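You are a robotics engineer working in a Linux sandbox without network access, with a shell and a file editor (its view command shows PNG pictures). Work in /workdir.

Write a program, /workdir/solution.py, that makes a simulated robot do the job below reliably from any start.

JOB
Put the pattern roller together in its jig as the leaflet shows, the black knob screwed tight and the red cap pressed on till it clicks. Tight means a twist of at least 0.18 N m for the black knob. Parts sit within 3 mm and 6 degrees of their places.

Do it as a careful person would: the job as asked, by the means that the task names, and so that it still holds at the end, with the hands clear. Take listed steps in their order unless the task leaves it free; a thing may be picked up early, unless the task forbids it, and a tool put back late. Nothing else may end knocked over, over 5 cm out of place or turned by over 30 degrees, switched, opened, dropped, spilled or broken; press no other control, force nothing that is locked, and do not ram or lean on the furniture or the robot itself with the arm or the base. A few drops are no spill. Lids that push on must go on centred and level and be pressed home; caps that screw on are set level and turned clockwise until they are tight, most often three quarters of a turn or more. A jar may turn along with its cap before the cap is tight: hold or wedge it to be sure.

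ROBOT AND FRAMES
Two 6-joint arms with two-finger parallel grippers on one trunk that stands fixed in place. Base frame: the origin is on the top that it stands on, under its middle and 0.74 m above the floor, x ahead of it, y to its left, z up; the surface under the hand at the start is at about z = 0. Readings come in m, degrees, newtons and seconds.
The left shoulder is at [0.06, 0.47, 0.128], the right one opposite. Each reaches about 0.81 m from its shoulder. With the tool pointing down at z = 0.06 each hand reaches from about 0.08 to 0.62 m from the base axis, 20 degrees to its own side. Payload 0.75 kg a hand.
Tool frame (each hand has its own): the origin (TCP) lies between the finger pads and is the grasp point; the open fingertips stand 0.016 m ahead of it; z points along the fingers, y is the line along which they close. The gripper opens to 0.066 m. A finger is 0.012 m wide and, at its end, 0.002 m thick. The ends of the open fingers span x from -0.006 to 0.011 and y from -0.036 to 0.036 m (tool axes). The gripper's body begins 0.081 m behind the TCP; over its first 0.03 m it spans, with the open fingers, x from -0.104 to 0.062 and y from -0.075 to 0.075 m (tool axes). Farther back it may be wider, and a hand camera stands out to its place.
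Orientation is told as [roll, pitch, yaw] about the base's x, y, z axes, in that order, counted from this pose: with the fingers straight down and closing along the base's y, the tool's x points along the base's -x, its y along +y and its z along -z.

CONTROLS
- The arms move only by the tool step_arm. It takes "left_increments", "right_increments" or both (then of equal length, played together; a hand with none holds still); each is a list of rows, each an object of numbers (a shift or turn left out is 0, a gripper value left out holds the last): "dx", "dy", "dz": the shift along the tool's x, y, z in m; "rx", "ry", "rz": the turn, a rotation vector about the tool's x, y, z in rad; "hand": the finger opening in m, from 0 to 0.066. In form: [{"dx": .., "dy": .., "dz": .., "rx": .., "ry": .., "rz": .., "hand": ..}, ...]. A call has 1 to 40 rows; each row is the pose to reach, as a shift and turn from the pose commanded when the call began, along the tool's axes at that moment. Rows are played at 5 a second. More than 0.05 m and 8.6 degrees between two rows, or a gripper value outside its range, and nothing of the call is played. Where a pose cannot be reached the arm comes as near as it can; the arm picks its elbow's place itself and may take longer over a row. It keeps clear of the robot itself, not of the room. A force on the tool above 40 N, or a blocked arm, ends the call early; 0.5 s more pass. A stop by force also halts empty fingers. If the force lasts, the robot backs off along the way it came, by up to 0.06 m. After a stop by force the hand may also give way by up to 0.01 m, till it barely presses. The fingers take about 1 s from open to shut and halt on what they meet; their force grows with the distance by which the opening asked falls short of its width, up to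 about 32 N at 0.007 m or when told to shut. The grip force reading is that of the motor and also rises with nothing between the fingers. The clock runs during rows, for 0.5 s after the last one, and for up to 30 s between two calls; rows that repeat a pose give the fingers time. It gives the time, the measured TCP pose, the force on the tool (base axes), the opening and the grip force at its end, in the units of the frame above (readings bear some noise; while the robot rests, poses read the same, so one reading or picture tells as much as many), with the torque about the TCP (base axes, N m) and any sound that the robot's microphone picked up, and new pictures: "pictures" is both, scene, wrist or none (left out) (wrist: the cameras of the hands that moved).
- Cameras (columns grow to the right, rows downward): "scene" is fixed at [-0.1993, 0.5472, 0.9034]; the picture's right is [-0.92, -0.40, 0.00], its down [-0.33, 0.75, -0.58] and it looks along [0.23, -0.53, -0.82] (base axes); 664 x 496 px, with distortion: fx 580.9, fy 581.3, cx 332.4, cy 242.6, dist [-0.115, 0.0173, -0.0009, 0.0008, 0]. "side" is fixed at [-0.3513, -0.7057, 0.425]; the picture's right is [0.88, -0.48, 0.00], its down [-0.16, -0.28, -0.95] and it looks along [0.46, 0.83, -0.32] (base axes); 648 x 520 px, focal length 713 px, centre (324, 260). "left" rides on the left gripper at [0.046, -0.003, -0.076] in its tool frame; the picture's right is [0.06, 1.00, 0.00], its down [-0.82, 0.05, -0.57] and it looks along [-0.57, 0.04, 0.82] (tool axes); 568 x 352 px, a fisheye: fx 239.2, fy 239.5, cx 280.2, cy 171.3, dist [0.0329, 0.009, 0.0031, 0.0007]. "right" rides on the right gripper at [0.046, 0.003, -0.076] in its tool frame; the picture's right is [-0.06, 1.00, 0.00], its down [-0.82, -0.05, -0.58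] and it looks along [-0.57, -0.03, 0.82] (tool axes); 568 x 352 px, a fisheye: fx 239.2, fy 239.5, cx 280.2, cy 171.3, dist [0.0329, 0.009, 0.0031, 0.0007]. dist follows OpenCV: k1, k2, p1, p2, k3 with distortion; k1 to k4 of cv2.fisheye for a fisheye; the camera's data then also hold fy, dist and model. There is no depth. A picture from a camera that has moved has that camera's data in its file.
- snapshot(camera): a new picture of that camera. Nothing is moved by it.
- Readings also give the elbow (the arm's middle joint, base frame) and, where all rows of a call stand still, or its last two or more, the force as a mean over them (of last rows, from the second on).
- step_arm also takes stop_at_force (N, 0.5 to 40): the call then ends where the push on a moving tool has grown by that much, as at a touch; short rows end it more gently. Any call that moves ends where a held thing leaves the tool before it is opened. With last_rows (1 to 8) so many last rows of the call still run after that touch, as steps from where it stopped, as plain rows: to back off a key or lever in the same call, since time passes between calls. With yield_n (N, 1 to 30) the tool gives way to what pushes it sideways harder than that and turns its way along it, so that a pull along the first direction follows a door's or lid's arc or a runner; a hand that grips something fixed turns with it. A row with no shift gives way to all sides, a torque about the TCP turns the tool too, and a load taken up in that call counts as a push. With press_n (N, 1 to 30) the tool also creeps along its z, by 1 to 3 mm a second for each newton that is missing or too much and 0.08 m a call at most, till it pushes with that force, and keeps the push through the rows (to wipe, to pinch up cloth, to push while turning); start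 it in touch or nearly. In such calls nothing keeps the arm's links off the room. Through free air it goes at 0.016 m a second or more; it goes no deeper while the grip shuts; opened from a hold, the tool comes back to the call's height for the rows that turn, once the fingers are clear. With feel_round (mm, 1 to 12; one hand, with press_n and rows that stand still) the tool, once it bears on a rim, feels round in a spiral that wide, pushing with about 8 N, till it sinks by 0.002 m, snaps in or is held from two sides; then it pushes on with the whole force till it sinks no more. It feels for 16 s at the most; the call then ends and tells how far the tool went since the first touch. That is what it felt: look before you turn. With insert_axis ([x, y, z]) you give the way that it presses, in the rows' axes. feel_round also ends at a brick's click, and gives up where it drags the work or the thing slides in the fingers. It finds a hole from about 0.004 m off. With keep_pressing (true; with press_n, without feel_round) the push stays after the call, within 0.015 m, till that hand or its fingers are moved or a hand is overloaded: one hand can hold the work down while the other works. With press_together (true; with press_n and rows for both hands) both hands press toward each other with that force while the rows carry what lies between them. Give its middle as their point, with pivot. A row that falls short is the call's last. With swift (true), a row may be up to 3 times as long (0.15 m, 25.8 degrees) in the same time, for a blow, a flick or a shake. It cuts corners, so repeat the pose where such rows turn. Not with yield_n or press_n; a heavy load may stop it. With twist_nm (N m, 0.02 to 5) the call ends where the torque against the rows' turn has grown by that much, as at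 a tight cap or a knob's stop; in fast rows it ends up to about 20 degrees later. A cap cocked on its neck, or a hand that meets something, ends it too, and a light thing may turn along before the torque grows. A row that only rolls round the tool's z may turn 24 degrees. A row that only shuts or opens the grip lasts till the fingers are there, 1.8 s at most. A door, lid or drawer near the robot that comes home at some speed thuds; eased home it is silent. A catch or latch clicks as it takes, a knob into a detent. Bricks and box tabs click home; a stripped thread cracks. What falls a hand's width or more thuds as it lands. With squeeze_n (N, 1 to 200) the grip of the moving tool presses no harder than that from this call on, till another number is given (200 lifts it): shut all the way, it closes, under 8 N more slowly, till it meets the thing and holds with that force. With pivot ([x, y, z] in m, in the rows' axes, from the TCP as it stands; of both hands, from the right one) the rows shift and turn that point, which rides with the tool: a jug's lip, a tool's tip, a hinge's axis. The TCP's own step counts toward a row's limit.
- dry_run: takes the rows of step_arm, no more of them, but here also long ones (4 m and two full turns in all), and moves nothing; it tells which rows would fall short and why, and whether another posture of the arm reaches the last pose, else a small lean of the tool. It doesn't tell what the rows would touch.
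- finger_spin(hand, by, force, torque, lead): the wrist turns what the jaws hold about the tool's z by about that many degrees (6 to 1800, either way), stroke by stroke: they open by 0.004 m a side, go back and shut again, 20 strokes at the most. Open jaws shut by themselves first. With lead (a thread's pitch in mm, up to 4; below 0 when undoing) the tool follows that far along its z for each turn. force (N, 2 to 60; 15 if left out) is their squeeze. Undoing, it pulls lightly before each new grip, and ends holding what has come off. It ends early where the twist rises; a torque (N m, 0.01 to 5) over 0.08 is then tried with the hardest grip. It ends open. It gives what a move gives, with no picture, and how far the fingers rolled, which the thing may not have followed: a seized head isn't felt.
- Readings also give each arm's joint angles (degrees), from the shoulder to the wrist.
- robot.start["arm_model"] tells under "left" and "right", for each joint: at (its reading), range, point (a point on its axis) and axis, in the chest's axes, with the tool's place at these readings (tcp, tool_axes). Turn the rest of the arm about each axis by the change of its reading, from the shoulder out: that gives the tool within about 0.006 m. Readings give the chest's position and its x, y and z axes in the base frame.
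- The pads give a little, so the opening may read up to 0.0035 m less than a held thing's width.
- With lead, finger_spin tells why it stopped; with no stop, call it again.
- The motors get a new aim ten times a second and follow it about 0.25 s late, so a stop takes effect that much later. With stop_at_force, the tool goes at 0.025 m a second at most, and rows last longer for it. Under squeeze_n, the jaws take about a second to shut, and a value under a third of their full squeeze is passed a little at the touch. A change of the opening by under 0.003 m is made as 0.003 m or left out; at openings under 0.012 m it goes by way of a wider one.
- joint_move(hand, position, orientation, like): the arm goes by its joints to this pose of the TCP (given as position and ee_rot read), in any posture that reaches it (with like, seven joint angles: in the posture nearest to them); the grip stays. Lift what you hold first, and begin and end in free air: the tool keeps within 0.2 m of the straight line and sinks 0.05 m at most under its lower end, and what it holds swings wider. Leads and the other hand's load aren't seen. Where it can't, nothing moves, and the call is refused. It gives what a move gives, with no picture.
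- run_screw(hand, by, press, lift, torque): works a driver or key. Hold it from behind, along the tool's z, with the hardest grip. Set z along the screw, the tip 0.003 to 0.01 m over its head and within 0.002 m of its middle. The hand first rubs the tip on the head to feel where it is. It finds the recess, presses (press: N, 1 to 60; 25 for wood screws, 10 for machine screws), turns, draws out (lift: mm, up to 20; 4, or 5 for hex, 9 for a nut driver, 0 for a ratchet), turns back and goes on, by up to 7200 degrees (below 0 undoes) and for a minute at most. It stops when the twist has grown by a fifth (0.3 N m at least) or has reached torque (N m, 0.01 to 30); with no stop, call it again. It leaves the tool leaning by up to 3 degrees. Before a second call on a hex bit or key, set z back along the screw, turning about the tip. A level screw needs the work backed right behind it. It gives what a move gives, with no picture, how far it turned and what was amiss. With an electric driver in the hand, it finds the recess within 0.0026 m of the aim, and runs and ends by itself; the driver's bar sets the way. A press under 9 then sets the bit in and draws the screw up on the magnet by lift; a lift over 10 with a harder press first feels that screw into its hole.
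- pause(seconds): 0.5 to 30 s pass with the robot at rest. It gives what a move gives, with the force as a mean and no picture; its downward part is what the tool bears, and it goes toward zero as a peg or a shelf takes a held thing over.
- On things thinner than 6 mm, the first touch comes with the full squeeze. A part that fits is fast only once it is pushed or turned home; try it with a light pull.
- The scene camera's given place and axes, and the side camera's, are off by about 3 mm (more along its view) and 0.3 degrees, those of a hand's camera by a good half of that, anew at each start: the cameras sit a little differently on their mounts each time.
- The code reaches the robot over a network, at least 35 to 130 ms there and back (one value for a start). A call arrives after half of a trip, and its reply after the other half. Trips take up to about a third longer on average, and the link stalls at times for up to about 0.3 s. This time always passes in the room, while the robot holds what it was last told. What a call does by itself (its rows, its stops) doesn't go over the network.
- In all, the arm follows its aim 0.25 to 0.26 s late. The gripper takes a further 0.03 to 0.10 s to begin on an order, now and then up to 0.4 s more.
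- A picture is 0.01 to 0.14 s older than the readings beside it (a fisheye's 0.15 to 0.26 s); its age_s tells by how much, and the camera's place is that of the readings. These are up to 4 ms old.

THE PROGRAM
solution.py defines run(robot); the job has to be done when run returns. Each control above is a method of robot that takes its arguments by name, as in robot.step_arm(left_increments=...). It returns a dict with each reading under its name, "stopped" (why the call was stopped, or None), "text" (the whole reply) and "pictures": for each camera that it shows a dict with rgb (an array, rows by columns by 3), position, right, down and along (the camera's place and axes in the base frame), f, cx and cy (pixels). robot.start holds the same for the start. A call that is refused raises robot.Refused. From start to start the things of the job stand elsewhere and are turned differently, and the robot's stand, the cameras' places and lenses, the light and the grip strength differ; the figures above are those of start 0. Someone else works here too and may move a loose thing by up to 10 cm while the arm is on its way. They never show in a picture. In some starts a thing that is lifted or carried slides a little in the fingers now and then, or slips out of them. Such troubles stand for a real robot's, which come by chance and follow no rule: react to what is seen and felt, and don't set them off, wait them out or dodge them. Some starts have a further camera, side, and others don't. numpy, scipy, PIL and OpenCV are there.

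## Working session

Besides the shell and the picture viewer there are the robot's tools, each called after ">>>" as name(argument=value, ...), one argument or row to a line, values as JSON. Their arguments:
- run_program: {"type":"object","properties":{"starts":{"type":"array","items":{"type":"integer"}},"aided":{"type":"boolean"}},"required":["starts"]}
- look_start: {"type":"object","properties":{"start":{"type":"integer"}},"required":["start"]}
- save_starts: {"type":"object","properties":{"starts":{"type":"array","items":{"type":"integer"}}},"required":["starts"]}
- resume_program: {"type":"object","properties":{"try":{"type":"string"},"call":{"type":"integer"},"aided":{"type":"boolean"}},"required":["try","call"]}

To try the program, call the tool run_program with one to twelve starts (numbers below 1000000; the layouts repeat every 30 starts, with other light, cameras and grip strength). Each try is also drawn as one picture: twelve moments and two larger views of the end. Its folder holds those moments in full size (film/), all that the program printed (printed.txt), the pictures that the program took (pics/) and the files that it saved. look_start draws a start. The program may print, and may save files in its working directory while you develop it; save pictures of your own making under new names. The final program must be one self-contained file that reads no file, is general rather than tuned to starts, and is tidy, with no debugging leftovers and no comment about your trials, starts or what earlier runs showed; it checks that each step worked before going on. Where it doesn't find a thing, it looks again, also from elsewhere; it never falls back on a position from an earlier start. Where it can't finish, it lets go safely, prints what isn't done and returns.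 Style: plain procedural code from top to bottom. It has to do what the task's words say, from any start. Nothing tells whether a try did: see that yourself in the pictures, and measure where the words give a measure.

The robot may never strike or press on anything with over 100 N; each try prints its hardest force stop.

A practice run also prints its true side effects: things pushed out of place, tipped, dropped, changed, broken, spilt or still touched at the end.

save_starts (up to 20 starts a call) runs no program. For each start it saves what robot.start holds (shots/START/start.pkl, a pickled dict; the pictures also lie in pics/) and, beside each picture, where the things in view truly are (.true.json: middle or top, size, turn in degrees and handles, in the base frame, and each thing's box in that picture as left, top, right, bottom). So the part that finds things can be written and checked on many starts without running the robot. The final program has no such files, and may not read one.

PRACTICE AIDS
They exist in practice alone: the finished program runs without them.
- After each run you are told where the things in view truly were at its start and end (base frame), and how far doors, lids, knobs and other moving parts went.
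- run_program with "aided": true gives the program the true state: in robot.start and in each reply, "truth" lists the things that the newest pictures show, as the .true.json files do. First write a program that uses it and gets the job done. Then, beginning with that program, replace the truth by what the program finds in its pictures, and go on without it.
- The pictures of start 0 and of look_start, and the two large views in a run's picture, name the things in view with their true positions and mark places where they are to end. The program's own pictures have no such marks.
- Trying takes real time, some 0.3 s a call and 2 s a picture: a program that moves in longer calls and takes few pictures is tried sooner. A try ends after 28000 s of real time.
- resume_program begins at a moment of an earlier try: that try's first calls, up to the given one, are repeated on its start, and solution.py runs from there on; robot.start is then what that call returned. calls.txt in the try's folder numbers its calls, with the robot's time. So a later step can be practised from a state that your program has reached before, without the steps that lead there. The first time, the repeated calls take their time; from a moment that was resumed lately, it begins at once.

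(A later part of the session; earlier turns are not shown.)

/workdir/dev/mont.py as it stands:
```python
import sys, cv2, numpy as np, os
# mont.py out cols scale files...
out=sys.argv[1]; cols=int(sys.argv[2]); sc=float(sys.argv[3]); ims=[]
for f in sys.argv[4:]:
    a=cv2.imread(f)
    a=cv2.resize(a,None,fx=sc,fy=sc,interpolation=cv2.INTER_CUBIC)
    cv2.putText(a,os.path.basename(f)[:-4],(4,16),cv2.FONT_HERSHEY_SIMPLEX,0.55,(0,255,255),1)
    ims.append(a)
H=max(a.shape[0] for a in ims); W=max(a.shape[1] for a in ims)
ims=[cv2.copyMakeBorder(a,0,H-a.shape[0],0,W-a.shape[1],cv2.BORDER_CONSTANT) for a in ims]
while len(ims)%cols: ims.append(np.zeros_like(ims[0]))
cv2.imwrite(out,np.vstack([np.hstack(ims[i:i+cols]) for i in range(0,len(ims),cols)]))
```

```bash
cd /workdir; cat > dev/tr.sh <<'EOF'
#!/bin/sh
# tr.sh run [from] [to]
sed 's/ lo \[.*//; s/  */ /g; s/\[ /[/g' /workdir/runs/$1/trace.txt | awk -v a=${2:-0} -v b=${3:-99999} '$1>=a && $1<=b' | cut -c1-200
EOF
chmod +x dev/tr.sh; dev/tr.sh 011_start0 14; python dev/mont.py dev/a.png 5 0.62 $(ls runs/011_start0/v*.png | head -21 | tail -20)
```

```text
14 move right [140. -200. 200.] miss [-1.89 0.73 1.54] 0.47 F [0.4, 5.6, 1.6]
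15 move left [100. 280. 170.] miss [-1.46 -0.78 -0.63] 0.35 F [1.5, -0.5, 2.4]
15 found collar [127.8 356.11 11. ] 0.08242576328800182 0.9521438056415359
16 move left [129.48 349.86 71.11] miss [0.29 -1.27 1.21] 0.33 F [-0.6, -0.6, 1.8]
16 near [128.76 356.64 7.98] 1.2699036814218603e-05 0.7585350196641087
17 move left [130.44 350.39 39.11] miss [-0.18 0.21 -0.08] 0.20 F [-0.9, -0.4, 2.9]
17 near [128.97 356.32 7.88] 0.00011581716175188175 0.745948161521159
18 move left [130.65 350.06 25.61] miss [0.62 -0.52 0.56] 0.40 F [-0.3, -1.4, 2.5]
19 shut 0.0228 32.3 moved [0.21 0.27 0.24 0.04 0.1 -0.2 ]
20 move left [131.47 349.86 55.96] miss [0.07 -0.33 1.55] 0.45 F [1.4, -0.3, -3.8]
20 load 0.64/50 step [0.11 0.15 -0.67 0.4 0.19 0. ] at [3.64 0.11 19.58] gap 0.0228
21 move left [123.56 82.37 166.24] miss [-0.08 0.48 -4.32] 0.55 F [-0.4, 5.4, -1.5]
21 load 0.76/59 step [-0.1 -0.03 -0.09 -0.01 0.1 -0. ] at [3.6 0. 19.66] gap 0.0228
21 jig 0.9537037037037037 206
22 move left [123.65 82.42 148.35] miss [-1.32 0.15 -0.18] 0.31 F [0.8, -0.4, 2.6]
22 load 0.75/58 step [0. 0. -0. 0.09 -0.22 -0. ] at [3.6 0.01 19.67] gap 0.0228
22 jig 0.9511111111111111 214
23 move left [123.72 82.5 140.37] miss [-1.43 -0.57 -0.88] 0.24 F [-0.2, -0.6, 1.9]
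24 move left [123.72 82.5 140.37] miss [-2.01 0.14 -0.28] 0.18 F [-0.3, 4.9, -2.6]
25 move left [123.72 82.5 140.37] miss [-1.73 -1.06 0.21] 0.25 F [-1.5, 6.7, -1.8]
26 move left [123.72 82.5 140.37] miss [-0.83 -0.98 -0.26] 0.33 F [-0.3, -2.0, 0.5]
27 move left [123.72 82.5 140.37] miss [-0.91 0.75 -1.19] 0.30 F [-0.3, 0.1, -0.1]
28 move left [123.72 82.51 135.37] miss [-0.14 -0.56 -0.09] 0.25 F [-0.3, 0.8, 1.0]
28 down 116.0 [-0.17 -0.6 115.9 -0.1 -0. 0.23]
29 move left [123.72 82.51 130.37] miss [0.06 -0.17 0.21] 0.13 F [-0.5, -1.0, 1.8]
29 down 111.0 [0.04 -0.2 111.2 -0.1 0.01 0.09]
30 move left [123.71 82.52 115.37] miss [0.02 -0.19 0.89] 0.20 F [0.0, 0.0, 1.3]
30 down 96.0 [0.01 -0.25 96.87 -0.2 0.03 -0.02]
31 move left [123.71 82.53 100.37] miss [0.16 -0.41 0.68] 0.13 F [0.3, -1.4, 1.7]
31 down 81.0 [0.16 -0.45 81.67 -0.11 -0.03 0.07]
32 move left [123.71 82.54 85.37] miss [-0.02 0.07 -0.15] 0.26 F [-0.7, -0.4, 2.3]
32 down 66.0 [-0.04 -0. 65.82 -0.22 0.01 0.15]
33 move left [123.71 82.55 70.37] miss [-0. -0.35 0.22] 0.14 F [-0.3, -0.2, 1.9]
33 down 51.0 [-0.03 -0.39 51.21 -0.12 0.05 0.06]
34 move left [123.7 82.56 55.37] miss [0.3 -0.36 0.79] 0.20 F [-0.1, -0.2, 1.5]
34 down 36.0 [0.25 -0.37 36.79 -0.03 0.1 0.17]
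35 move left [123.7 82.57 48.37] miss [0.15 -0.68 1.09] 0.22 F [0.6, -0.4, 5.1]
35 down 29.0 [0.12 -0.69 30.09 -0.04 0.02 0.22]
36 load 0.73/56 step [-0.01 -0. -0.05 -0.06 -0.04 0. ] at [3.59 -0. 19.71] gap 0.0228
36 seated [-0.25 -0.27 29.96 0.05 0. 0.18]
38 move left [123.21 82.38 165. ] miss [-1.74 -0.53 -5.52] 0.68 F [0.7, 0.0, -2.9]
39 move left [140. 270. 200.] miss [-0.68 0.98 3.15] 0.74 F [0.5, -4.1, 0.9]
40 move right [110. -170. 170.] miss [1.39 -0.11 -0.12] 0.19 F [-0.4, -4.7, -1.0]
40 found core [144.03 -129.61 8.78] -1.1566324101091274 0.7445502249495194
41 move right [144.01 -130.99 120.38] miss [1.39 -0.88 0.75] 0.22 F [0.7, 4.0, 0.2]
41 near [144.01 -129.71 8.01] -0.1821447593927946 0.9008221092516833
42 move right [144.01 -131.08 88.38] miss [-0.64 -0.66 -0.07] 0.26 F [-0.4, 1.1, 2.0]
42 near [143.91 -131.28 7.92] -0.0347141737699532 0.9240311651896458
43 move right [143.91 -132.65 60.38] miss [1.7 0.85 0.41] 0.52 F [0.1, 0.9, 2.3]
44 move right [143.91 -132.65 60.38] miss [-0.78 -0.14 -1.31] 0.55 F [-2.3, -4.1, -0.6]
45 move right [143.91 -132.65 60.38] miss [-0.43 -0.17 -1.15] 0.20 F [3.0, 5.1, -0.5]
46 shut 0.0168 31.8 moved [0.19 -0.56 -0.37 0.27 -0.16 -0.4 ]
47 move right [144.03 -133.11 89.52] miss [-0.23 -0.25 0.06] 0.37 F [1.0, -1.2, -3.7]
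47 load 0.93/69 step [0.01 0.65 0.25 -0.59 -0.22 0.1 ] at [13.49 -0.02 49.52] gap 0.0168
48 move right [119.65 80.95 198.46] miss [-2.28 0.28 -4.57] 0.61 F [-1.6, -8.9, -2.1]
48 load 0.85/63 step [0.02 -0.11 -0. -0.06 0. 0.04] at [13.6 -0.03 49.49] gap 0.0168
48 jig 0.9841269841269841 124
49 move right [120.27 81.14 180.32] miss [-0.95 0.15 -8.3 ] 0.63 F [1.3, 10.3, 1.5]
49 load 0.84/62 step [0.02 0.01 -0.06 -0.07 -0.03 -0.03] at [13.61 -0.06 49.55] gap 0.0168
49 jig 0.968 121
50 move right [120.2 81.22 172.4 ] miss [0.04 -0.25 -2.96] 0.61 F [1.4, 8.2, 1.9]
51 move right [120.2 81.22 172.4 ] miss [0.85 0.55 -2.65] 0.22 F [1.1, 8.1, 1.5]
52 move right [120.2 81.22 172.4 ] miss [1.58 -0.01 -2.07] 0.23 F [1.5, 6.1, -0.7]
53 move right [120.2 81.22 172.4 ] miss [0.3 -0.22 -1.05] 0.22 F [2.0, 8.5, 0.4]
54 move right [120.2 81.22 172.4 ] miss [-1.61 -0.3 -0.42] 0.36 F [2.0, 8.4, 0.5]
55 move right [120.2 81.22 167.4 ] miss [-0.46 0.53 1.69] 0.23 F [-0.3, 0.9, 3.6]
55 down 116.0 [-0.5 0.74 117.71 0.22 0.05 0.04]
56 move right [120.2 81.21 162.4 ] miss [0.47 0.31 2.18] 0.13 F [-0.6, -0.2, 2.9]
56 down 111.0 [0.42 0.41 113.19 0.12 0.06 0.01]
57 move right [120.2 81.21 147.4 ] miss [0.37 0.13 2.73] 0.37 F [0.2, 0.6, 3.0]
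57 down 96.0 [0.39 0.4 98.74 0.31 -0.03 0.2 ]
58 move right [120.19 81.2 132.4 ] miss [0.62 -0.23 2.68] 0.20 F [0.5, -0.6, 2.7]
58 down 81.0 [0.7 -0.13 83.68 0.14 -0.09 0.12]
59 move right [120.19 81.19 117.4 ] miss [0.43 0.3 3.12] 0.38 F [-0.1, -0.5, 1.6]
59 down 66.0 [0.5 0.62 69.14 0.37 -0.07 0.01]
60 move right [120.19 81.19 102.4 ] miss [0.02 0.52 3.71] 0.31 F [0.2, -0.1, 1.7]
60 down 51.0 [0.04 0.77 54.73 0.28 -0.02 0.14]
60 BLOCKED
61 felt [-3.01 -4.32 38.97 1.77 -0.35 0.71] ['the right tool went since the first touch: [-0.0027, -0.0064, -0.0001]', 'chest position: [0.0, -0.0002, 0.128]', 'chest axes: [[1.0, 0.0, 0.0], [0.0, 1.0
62 move right [120.19 81.18 88.4 ] miss [-2.68 -3.24 2.18] 0.80 F [-0.8, -10.1, 14.4]
62 down 37.0 [-2.85 -3.22 39.17 -0.05 0.06 0.79]
63 load 0.65/48 step [-0.05 0.05 0.07 -0.18 -0.07 0.04] at [13.53 -0. 49.49] gap 0.0168
63 seated [-0.72 -1.47 39.25 -0.06 0.16 0.39]
65 move right [120.29 76.83 165. ] miss [-1.36 -5.77 -19.66] 2.78 F [0.6, 0.7, -2.6]
66 move right [140. -200. 200.] miss [-1.13 -0.6 4.2 ] 0.67 F [0.3, 4.8, 1.2]
67 move left [100. 260. 170.] miss [-0.42 0.49 0.54] 0.42 F [1.2, -0.6, 1.9]
67 found blue ring [137.46 210.24 6.74] 89.60184109914638 0.9441308296407007
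68 move left [137.44 206.49 78. ] miss [0.95 -0.57 -0.88] 0.15 F [-0.7, 0.4, 2.8]
68 near [137.62 209.38 7.94] 77.61246811558424 0.8624435883066247
69 move left [136.82 205.72 46. ] miss [-0.32 -0.64 1.18] 0.49 F [1.4, -0.1, 2.9]
69 near [137.74 209.37 8.02] 76.59115640248983 0.7383808673540628
70 move left [136.87 205.73 46. ] miss [0.36 0.98 -0.61] 0.26 F [-1.0, -2.0, 1.2]
71 move left [136.87 205.73 28. ] miss [0.49 0.44 0.64] 0.37 F [1.4, 0.5, 1.8]
72 shut 0.0499 32.0 moved [-0.05 -0.2 0.3 -0. -0.01 -0.2 ]
73 move left [137.16 206.17 58.34] miss [-0.59 -0.47 -0.23] 0.42 F [0.7, 0.7, -3.0]
73 load 0.66/50 step [0.07 0.08 0.21 -0.13 0.73 -0.28] at [3.39 -0.08 20.12] gap 0.0499
74 move left [123.83 85.82 167.73] miss [0.48 0.49 -1.78] 0.31 F [-0.8, 4.9, -1.7]
74 load 0.67/51 step [-0.07 -0.01 -0.1 0.04 -0.01 -0.18] at [3.32 -0.08 20.22] gap 0.0499
74 jig 0.875 140
75 move left [122.55 84.7 125.5 ] miss [0.06 1.09 -0.16] 0.20 F [1.2, -0.7, 1.8]
75 load 0.68/52 step [-0.03 0.02 -0.08 0.04 0.05 -0.08] at [3.29 -0.1 20.3 ] gap 0.0499
75 jig 0.8695652173913043 180
76 move left [122.48 84.6 117.61] miss [0.26 -0.33 0.52] 0.18 F [0.8, 0.5, 0.3]
77 move left [122.48 84.6 112.61] miss [-0.18 -0.76 0.54] 0.11 F [0.2, 1.4, 3.2]
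77 down 92.0 [-0.21 -0.77 92.53 0.05 0.08 89.93]
78 move left [122.49 84.61 107.61] miss [-0.19 -1.06 5.33] 0.16 F [0.2, 0.7, 13.1]
78 down 87.0 [-0.22 -1.1 92.32 -0.03 0.16 89.93]
78 BLOCKED
79 TEXT step_arm stopped in row 10 (left hand): it sank and bears again, or is held from two sides; the commanded pose is now the measured one ['the left tool went since the first touch: [-0.0017, 0.0
79 felt [-1.22 -2.27 39.55 -5.16 2.38 89.79] ['chest position: [0.0, -0.0002, 0.128]', 'chest axes: [[1.0, 0.0, 0.0], [0.0, 1.0, 0.0], [0.0, 0.0, 1.0]]', 'stopped in row 10 (left hand): it sank and be
80 move left [122.51 84.64 57.61] miss [-0.88 -0.44 1.65] 0.69 F [-2.2, 4.4, 2.7]
80 down 37.0 [-0.8 -0.62 38.62 -0.54 0.3 89.6 ]
81 load 0.43/33 step [-0.08 -0.02 -0.09 0.08 0.09 0.01] at [3.2 -0.07 20.39] gap 0.0499
81 seated [-0.38 0.69 38.8 -0.53 0.33 89.5 ]
83 move left [123.53 86.42 165. ] miss [1.18 0.46 -3.51] 0.37 F [-0.1, -0.8, -3.0]
84 move left [100. 260. 170.] miss [-1.14 0.19 2.45] 0.67 F [1.5, -5.1, 0.6]
84 found orange ring [51.08 308.35 8.04] 5.570643655092484 0.9438488434450543
85 move left [51.45 304.62 78. ] miss [0.12 0.6 2.28] 0.86 F [0.8, -4.0, 0.6]
85 near [51.63 305.33 7.88] 8.073641066111495 0.8094417809660134
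86 move left [52.15 301.62 46. ] miss [-0.18 -0.55 0.53] 0.48 F [1.0, 0.1, 2.7]
86 near [51.67 304.9 7.9 ] 10.962509160107553 0.5955484435027816
87 move left [52.38 301.21 46. ] miss [-0.65 -1.01 0.29] 0.30 F [-0.5, 2.1, -1.1]
88 move left [52.38 301.21 28. ] miss [0.88 0.41 0.05] 0.39 F [-2.2, 0.0, 2.3]
89 shut 0.0499 31.8 moved [0.08 0.43 0.67 -0.19 0.11 0.1 ]
90 move left [53.66 301.8 57.38] miss [0.6 -0.94 -0.17] 0.43 F [0.8, -0.9, -3.9]
90 load 0.69/53 step [-0. 0.19 0.2 0.12 0.45 0.81] at [3.53 -0. 19.19] gap 0.0499
91 move left [121.98 84.62 166.71] miss [3.56 1.19 -3.8 ] 0.70 F [-2.0, 6.1, -1.7]
91 load 0.65/50 step [0.01 0.05 0.05 0.08 -0.12 -0.18] at [3.58 0.01 19.14] gap 0.0499
91 jig 0.8707482993197279 128
92 move left [122.13 84.55 124.81] miss [1.15 -0.59 -2.29] 0.27 F [0.8, -0.5, 2.0]
92 load 0.68/52 step [-0.02 0.03 0.04 0.06 -0.03 -0.07] at [3.61 -0.01 19.1 ] gap 0.0499
92 jig 0.916256157635468 186
93 move left [122.26 84.44 116.91] miss [0.5 0.28 0.17] 0.28 F [-0.1, -0.7, 2.2]
94 move left [122.26 84.44 111.91] miss [-0.42 -0.64 1.3 ] 0.17 F [0.3, 0.8, 3.8]
94 down 92.0 [-0.43 -0.69 93.29 -0.16 0.02 0.02]
95 move left [122.26 84.44 106.91] miss [-0.05 -0.94 5.59] 0.36 F [-0.1, 0.9, 12.1]
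95 down 87.0 [-0.06 -1.06 92.57 -0.36 0.01 0.01]
95 BLOCKED
96 TEXT step_arm stopped in row 10 (left hand): it sank and bears again, or is held from two sides; the commanded pose is now the measured one ['the left tool went since the first touch: [0.0001, -0.0
96 felt [-0.14 -2.37 52.17 -3.07 0.09 -0.32] ['chest position: [0.0, -0.0002, 0.128]', 'chest axes: [[1.0, 0.0, 0.0], [0.0, 1.0, 0.0], [0.0, 0.0, 1.0]]', 'stopped in row 10 (left hand): it sank and be
97 move left [122.27 84.43 70.91] miss [0.68 -0.4 1.94] 0.50 F [-0.5, 4.2, 0.8]
97 down 51.0 [0.73 -0.56 52.91 -0.48 -0.17 0.02]
98 load 0.45/35 step [-0.09 0.07 -0.08 -0.03 0.02 -0.25] at [3.68 -0.1 19.18] gap 0.0499
98 seated [0.49 -0.02 53.21 -0.41 -0.18 -0.02]
100 move left [122.93 84.74 165. ] miss [0.27 0.47 -5.31] 0.79 F [0.6, -0.1, -3.0]
```

View /workdir/dev/a.png

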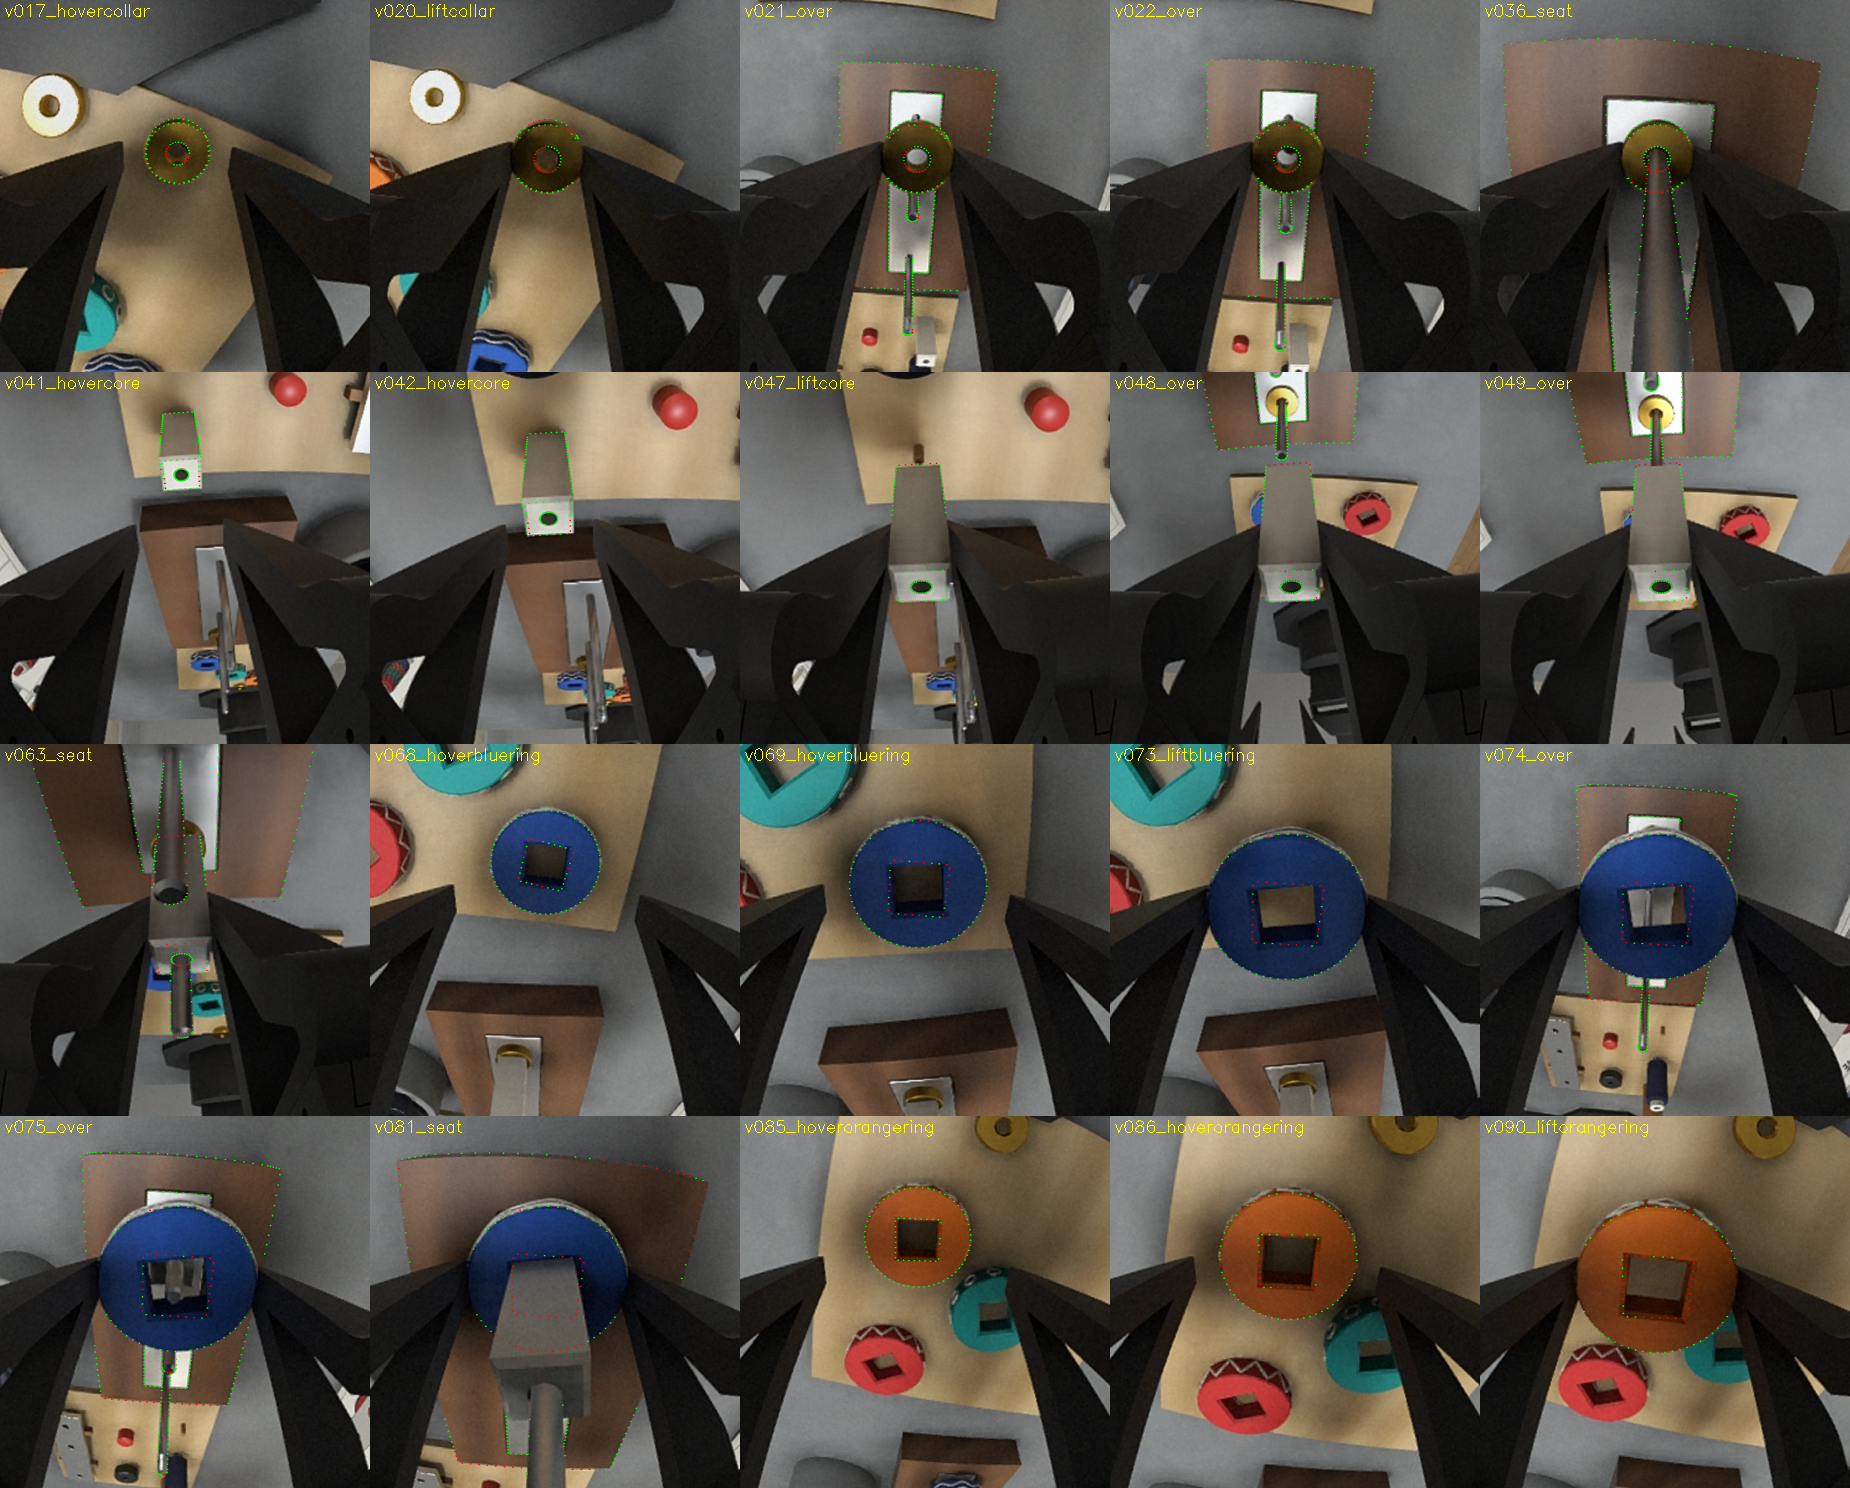

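```bash
cd /workdir; ls; wc -l src/* dev/*.py; cat src/00_head.py src/10_geometry.py src/20_shapes.py
```

```text
dev
pics
runs
shots
solution.py
src
start0
   20 src/00_head.py
   77 src/10_geometry.py
   88 src/20_shapes.py
   69 src/25_things.py
  173 src/30_vision.py
  126 src/40_belief.py
  137 src/50_motion.py
   22 dev/an1.py
   30 dev/an2.py
   29 dev/an3.py
   19 dev/an4.py
   60 dev/base.py
   15 dev/cam.py
   11 dev/crop.py
   29 dev/e1.py
   38 dev/e2.py
   30 dev/e3.py
   40 dev/e4.py
   13 dev/f1.py
   17 dev/f2.py
   12 dev/f3.py
   28 dev/f4.py
   15 dev/f5.py
   12 dev/f6.py
   35 dev/f7.py
   20 dev/fing.py
   22 dev/g1.py
   22 dev/g2.py
   21 dev/g3.py
   19 dev/g4.py
   14 dev/h1.py
   26 dev/hook.py
   24 dev/kin.py
   23 dev/leaf.py
   40 dev/lib.py
   12 dev/mont.py
   17 dev/survey.py
   33 dev/t1.py
   28 dev/t2.py
   96 dev/t3.py
   57 dev/trk.py
 1619 total
"""Puts the pattern roller together in its jig."""
from types import SimpleNamespace

import cv2
import numpy as np
from scipy.linalg import block_diag
from scipy.spatial.transform import Rotation

MM = 0.001
DEG = np.pi / 180
EDGE_NOISE = 0.4
EDGE_COUNT = 40
JOINTS = [0, 1, 3, 4, 5, 6]


AXLE, INK_PIN, POST = (57, 119), (17, 109), (-58, 117)
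FRAME_TOP = 31
BOARD = 8 * MM


# ---------------------------------------------------------------- poses and arm kinematics

inv = np.linalg.inv
norm = np.linalg.norm


def turn(vector):
    return cv2.Rodrigues(np.asarray(vector, float))[0]


def pose(position=(0, 0, 0), rotation=np.eye(3)):
    result = np.eye(4)
    result[:3, :3], result[:3, 3] = rotation, position
    return result


def shift(x=0.0, y=0.0, z=0.0, yaw=0.0):
    return pose((x, y, z), turn((0, 0, yaw)))


def motion(step):
    """The pose that a shift and a rotation vector describe."""
    return pose(step[:3], turn(step[3:]))


def step_of(transform):
    return np.r_[transform[:3, 3], Rotation.from_matrix(transform[:3, :3]).as_rotvec()]


def carry(transform, points):
    return np.asarray(points) @ transform[:3, :3].T + transform[:3, 3]


def yaw_of(transform):
    return np.arctan2(transform[1, 0], transform[0, 0])


def upright(transform):
    return shift(*transform[:3, 3], yaw_of(transform))


def wrap(angle, period=2 * np.pi):
    return (angle + period / 2) % period - period / 2


def spread(*sigmas):
    """Covariance of a pose from three deviations in mm and three in degrees."""
    return np.diag(np.square(np.array(sigmas, float) * [MM, MM, MM, DEG, DEG, DEG]))


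def tool_axes(roll, pitch, yaw):
    return Rotation.from_euler('xyz', (roll, pitch, yaw), degrees=True).as_matrix() @ np.diag([-1.0, 1.0, -1.0])


def forward(arm, joints):
    """The tool's pose at these joint angles, and its Jacobian."""
    chain, axes, points = np.eye(4), [], []
    for axis, point, angle in zip(arm.axes, arm.points, joints - arm.zero):
        axes.append(chain[:3, :3] @ axis)
        points.append(carry(chain, point))
        rotation = turn(axis * angle)
        chain = chain @ pose(point - rotation @ point, rotation)
    tool = chain @ arm.tool_at_zero
    return tool, np.vstack([np.cross(axes, tool[:3, 3] - points).T, np.transpose(axes)])


def inverse(arm, target, joints):
    for _ in range(30):
        tool, jacobian = forward(arm, joints)
        error = step_of(pose(target[:3, 3] - tool[:3, 3], target[:3, :3] @ tool[:3, :3].T))
        if norm(error) < 1e-6:
            break
        change = np.linalg.solve(jacobian.T @ jacobian + 1e-6 * np.eye(6), jacobian.T @ error)
        joints = joints + change * min(1, 0.3 / norm(change))
    return joints


# ---------------------------------------------------------------- shapes of the things
# A shape is a list of convex solids (to tell what hides what) and a table of short edge pieces:
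# point, direction, the normals of the two faces that meet there, whether the crease shows,
# the colour step that is expected across it (zeros where any will do) and by how many pixels it shows inward.

ANY = (0, 0, 0, 0)
BRIGHTER = (0.58, 0.58, 0.58, 0)


def pieces(starts, ends, first, second, crease, contrast, spacing):
    rows = []
    for a, b, one, two in zip(starts, ends, first, second):
        length = norm(b - a)
        count = max(1, int(length / spacing))
        for share in (np.arange(count) + 0.5) / count:
            rows.append(np.r_[a + share * (b - a), (b - a) / length, one, two, crease, contrast])
    return rows


def circle(radius, z, y=0.0):
    angles = np.linspace(0, 2 * np.pi, int(20 + 1.6 * radius), endpoint=False)
    return np.c_[radius * np.cos(angles), y + radius * np.sin(angles), z + 0 * angles] * MM


def oblong(half_x, half_y, z):
    return np.array([(half_x, half_y, z), (-half_x, half_y, z), (-half_x, -half_y, z), (half_x, -half_y, z)]) * MM


def solid(loops, creases=(-1,), contrast=ANY, spacing=2.5 * MM):
    """A convex solid through outlines that are given from the bottom up."""
    loops, up = np.array(loops), np.tile((0.0, 0.0, 1.0), (len(loops[0]), 1))
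    onward = np.roll(loops, -1, 1)
    walls = np.cross(onward[:-1] - loops[:-1], loops[1:] - loops[:-1])
    faces = np.concatenate([[-up], walls / norm(walls, axis=2, keepdims=True), [up]])
    rows = []
    for level, loop in enumerate(loops):
        shows = level - len(loops) in creases
        rows += pieces(loop, onward[level], faces[level], faces[level + 1], shows, contrast, spacing)
        if level and norm(loop[0] - loops[level - 1, 0]) > 3 * MM:
            rows += pieces(loops[level - 1], loop, faces[level], np.roll(faces[level], 1, 0), 0, contrast, spacing)
    anchors = np.concatenate([loops[:1], loops])
    planes = np.c_[faces.reshape(-1, 3), np.sum(faces * anchors, 2).ravel()]
    return SimpleNamespace(edges=np.array(rows), planes=[planes[len(up) - 1:1 - len(up)]])


def lathed(profile, y=0.0, **options):
    unit = circle(max(radius for radius, _ in profile), 0)
    return solid([unit * radius * MM / unit[0, 0] + (0, y * MM, z * MM) for radius, z in profile], **options)


def hole(loop, contrast=ANY):
    up = np.tile((0.0, 0.0, 1.0), (len(loop), 1))
    return SimpleNamespace(edges=np.array(pieces(np.roll(loop, -1, 0), loop, up, up, 1, contrast, 2.5 * MM)), planes=[])


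def joined(*parts):
    return SimpleNamespace(edges=np.vstack([part.edges for part in parts]),
                           planes=[planes for part in parts for planes in part.planes])


def hidden(shape, points, eye, margin):
    """Which points lie behind the shape, grown by the margin, as seen from the eye (all in its frame)."""
    result = np.zeros(len(points), bool)
    for planes in shape.planes:
        height = points @ planes[:, :3].T - planes[:, 3] - margin
        rate = (eye - points) @ planes[:, :3].T
        with np.errstate(divide='ignore', invalid='ignore'):
            crossing = -height / rate
        enter = np.where(rate < 0, crossing, 0).max(1)
        leave = np.where(rate >= 0, crossing, 1).min(1)
        result |= np.maximum(enter, 0) < np.minimum(leave, 1)
    return result


def visible_edges(shape, eye):
    """The edge pieces that show from the eye, each with the direction that leads off its face."""
    edges = shape.edges
    first = np.sum((eye - edges[:, :3]) * edges[:, 6:9], 1) > 0
    second = np.sum((eye - edges[:, :3]) * edges[:, 9:12], 1) > 0
    keep = (first != second) | (first & (edges[:, 12] > 0))
    edges = edges[keep]
    outward = np.where(second[keep, None], np.cross(edges[:, 3:6], edges[:, 9:12]), -np.cross(edges[:, 3:6], edges[:, 6:9]))
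    flipped = np.sum(outward * (edges[:, 6:9] - edges[:, 9:12]), 1) * np.where(second[keep], 1, -1) < -1e-9
    outward[flipped] *= -1
    clear = ~hidden(shape, edges[:, :3], eye, -0.2 * MM)
    return edges[clear, :3], edges[clear, 3:6], outward[clear], edges[clear, 13:]
```

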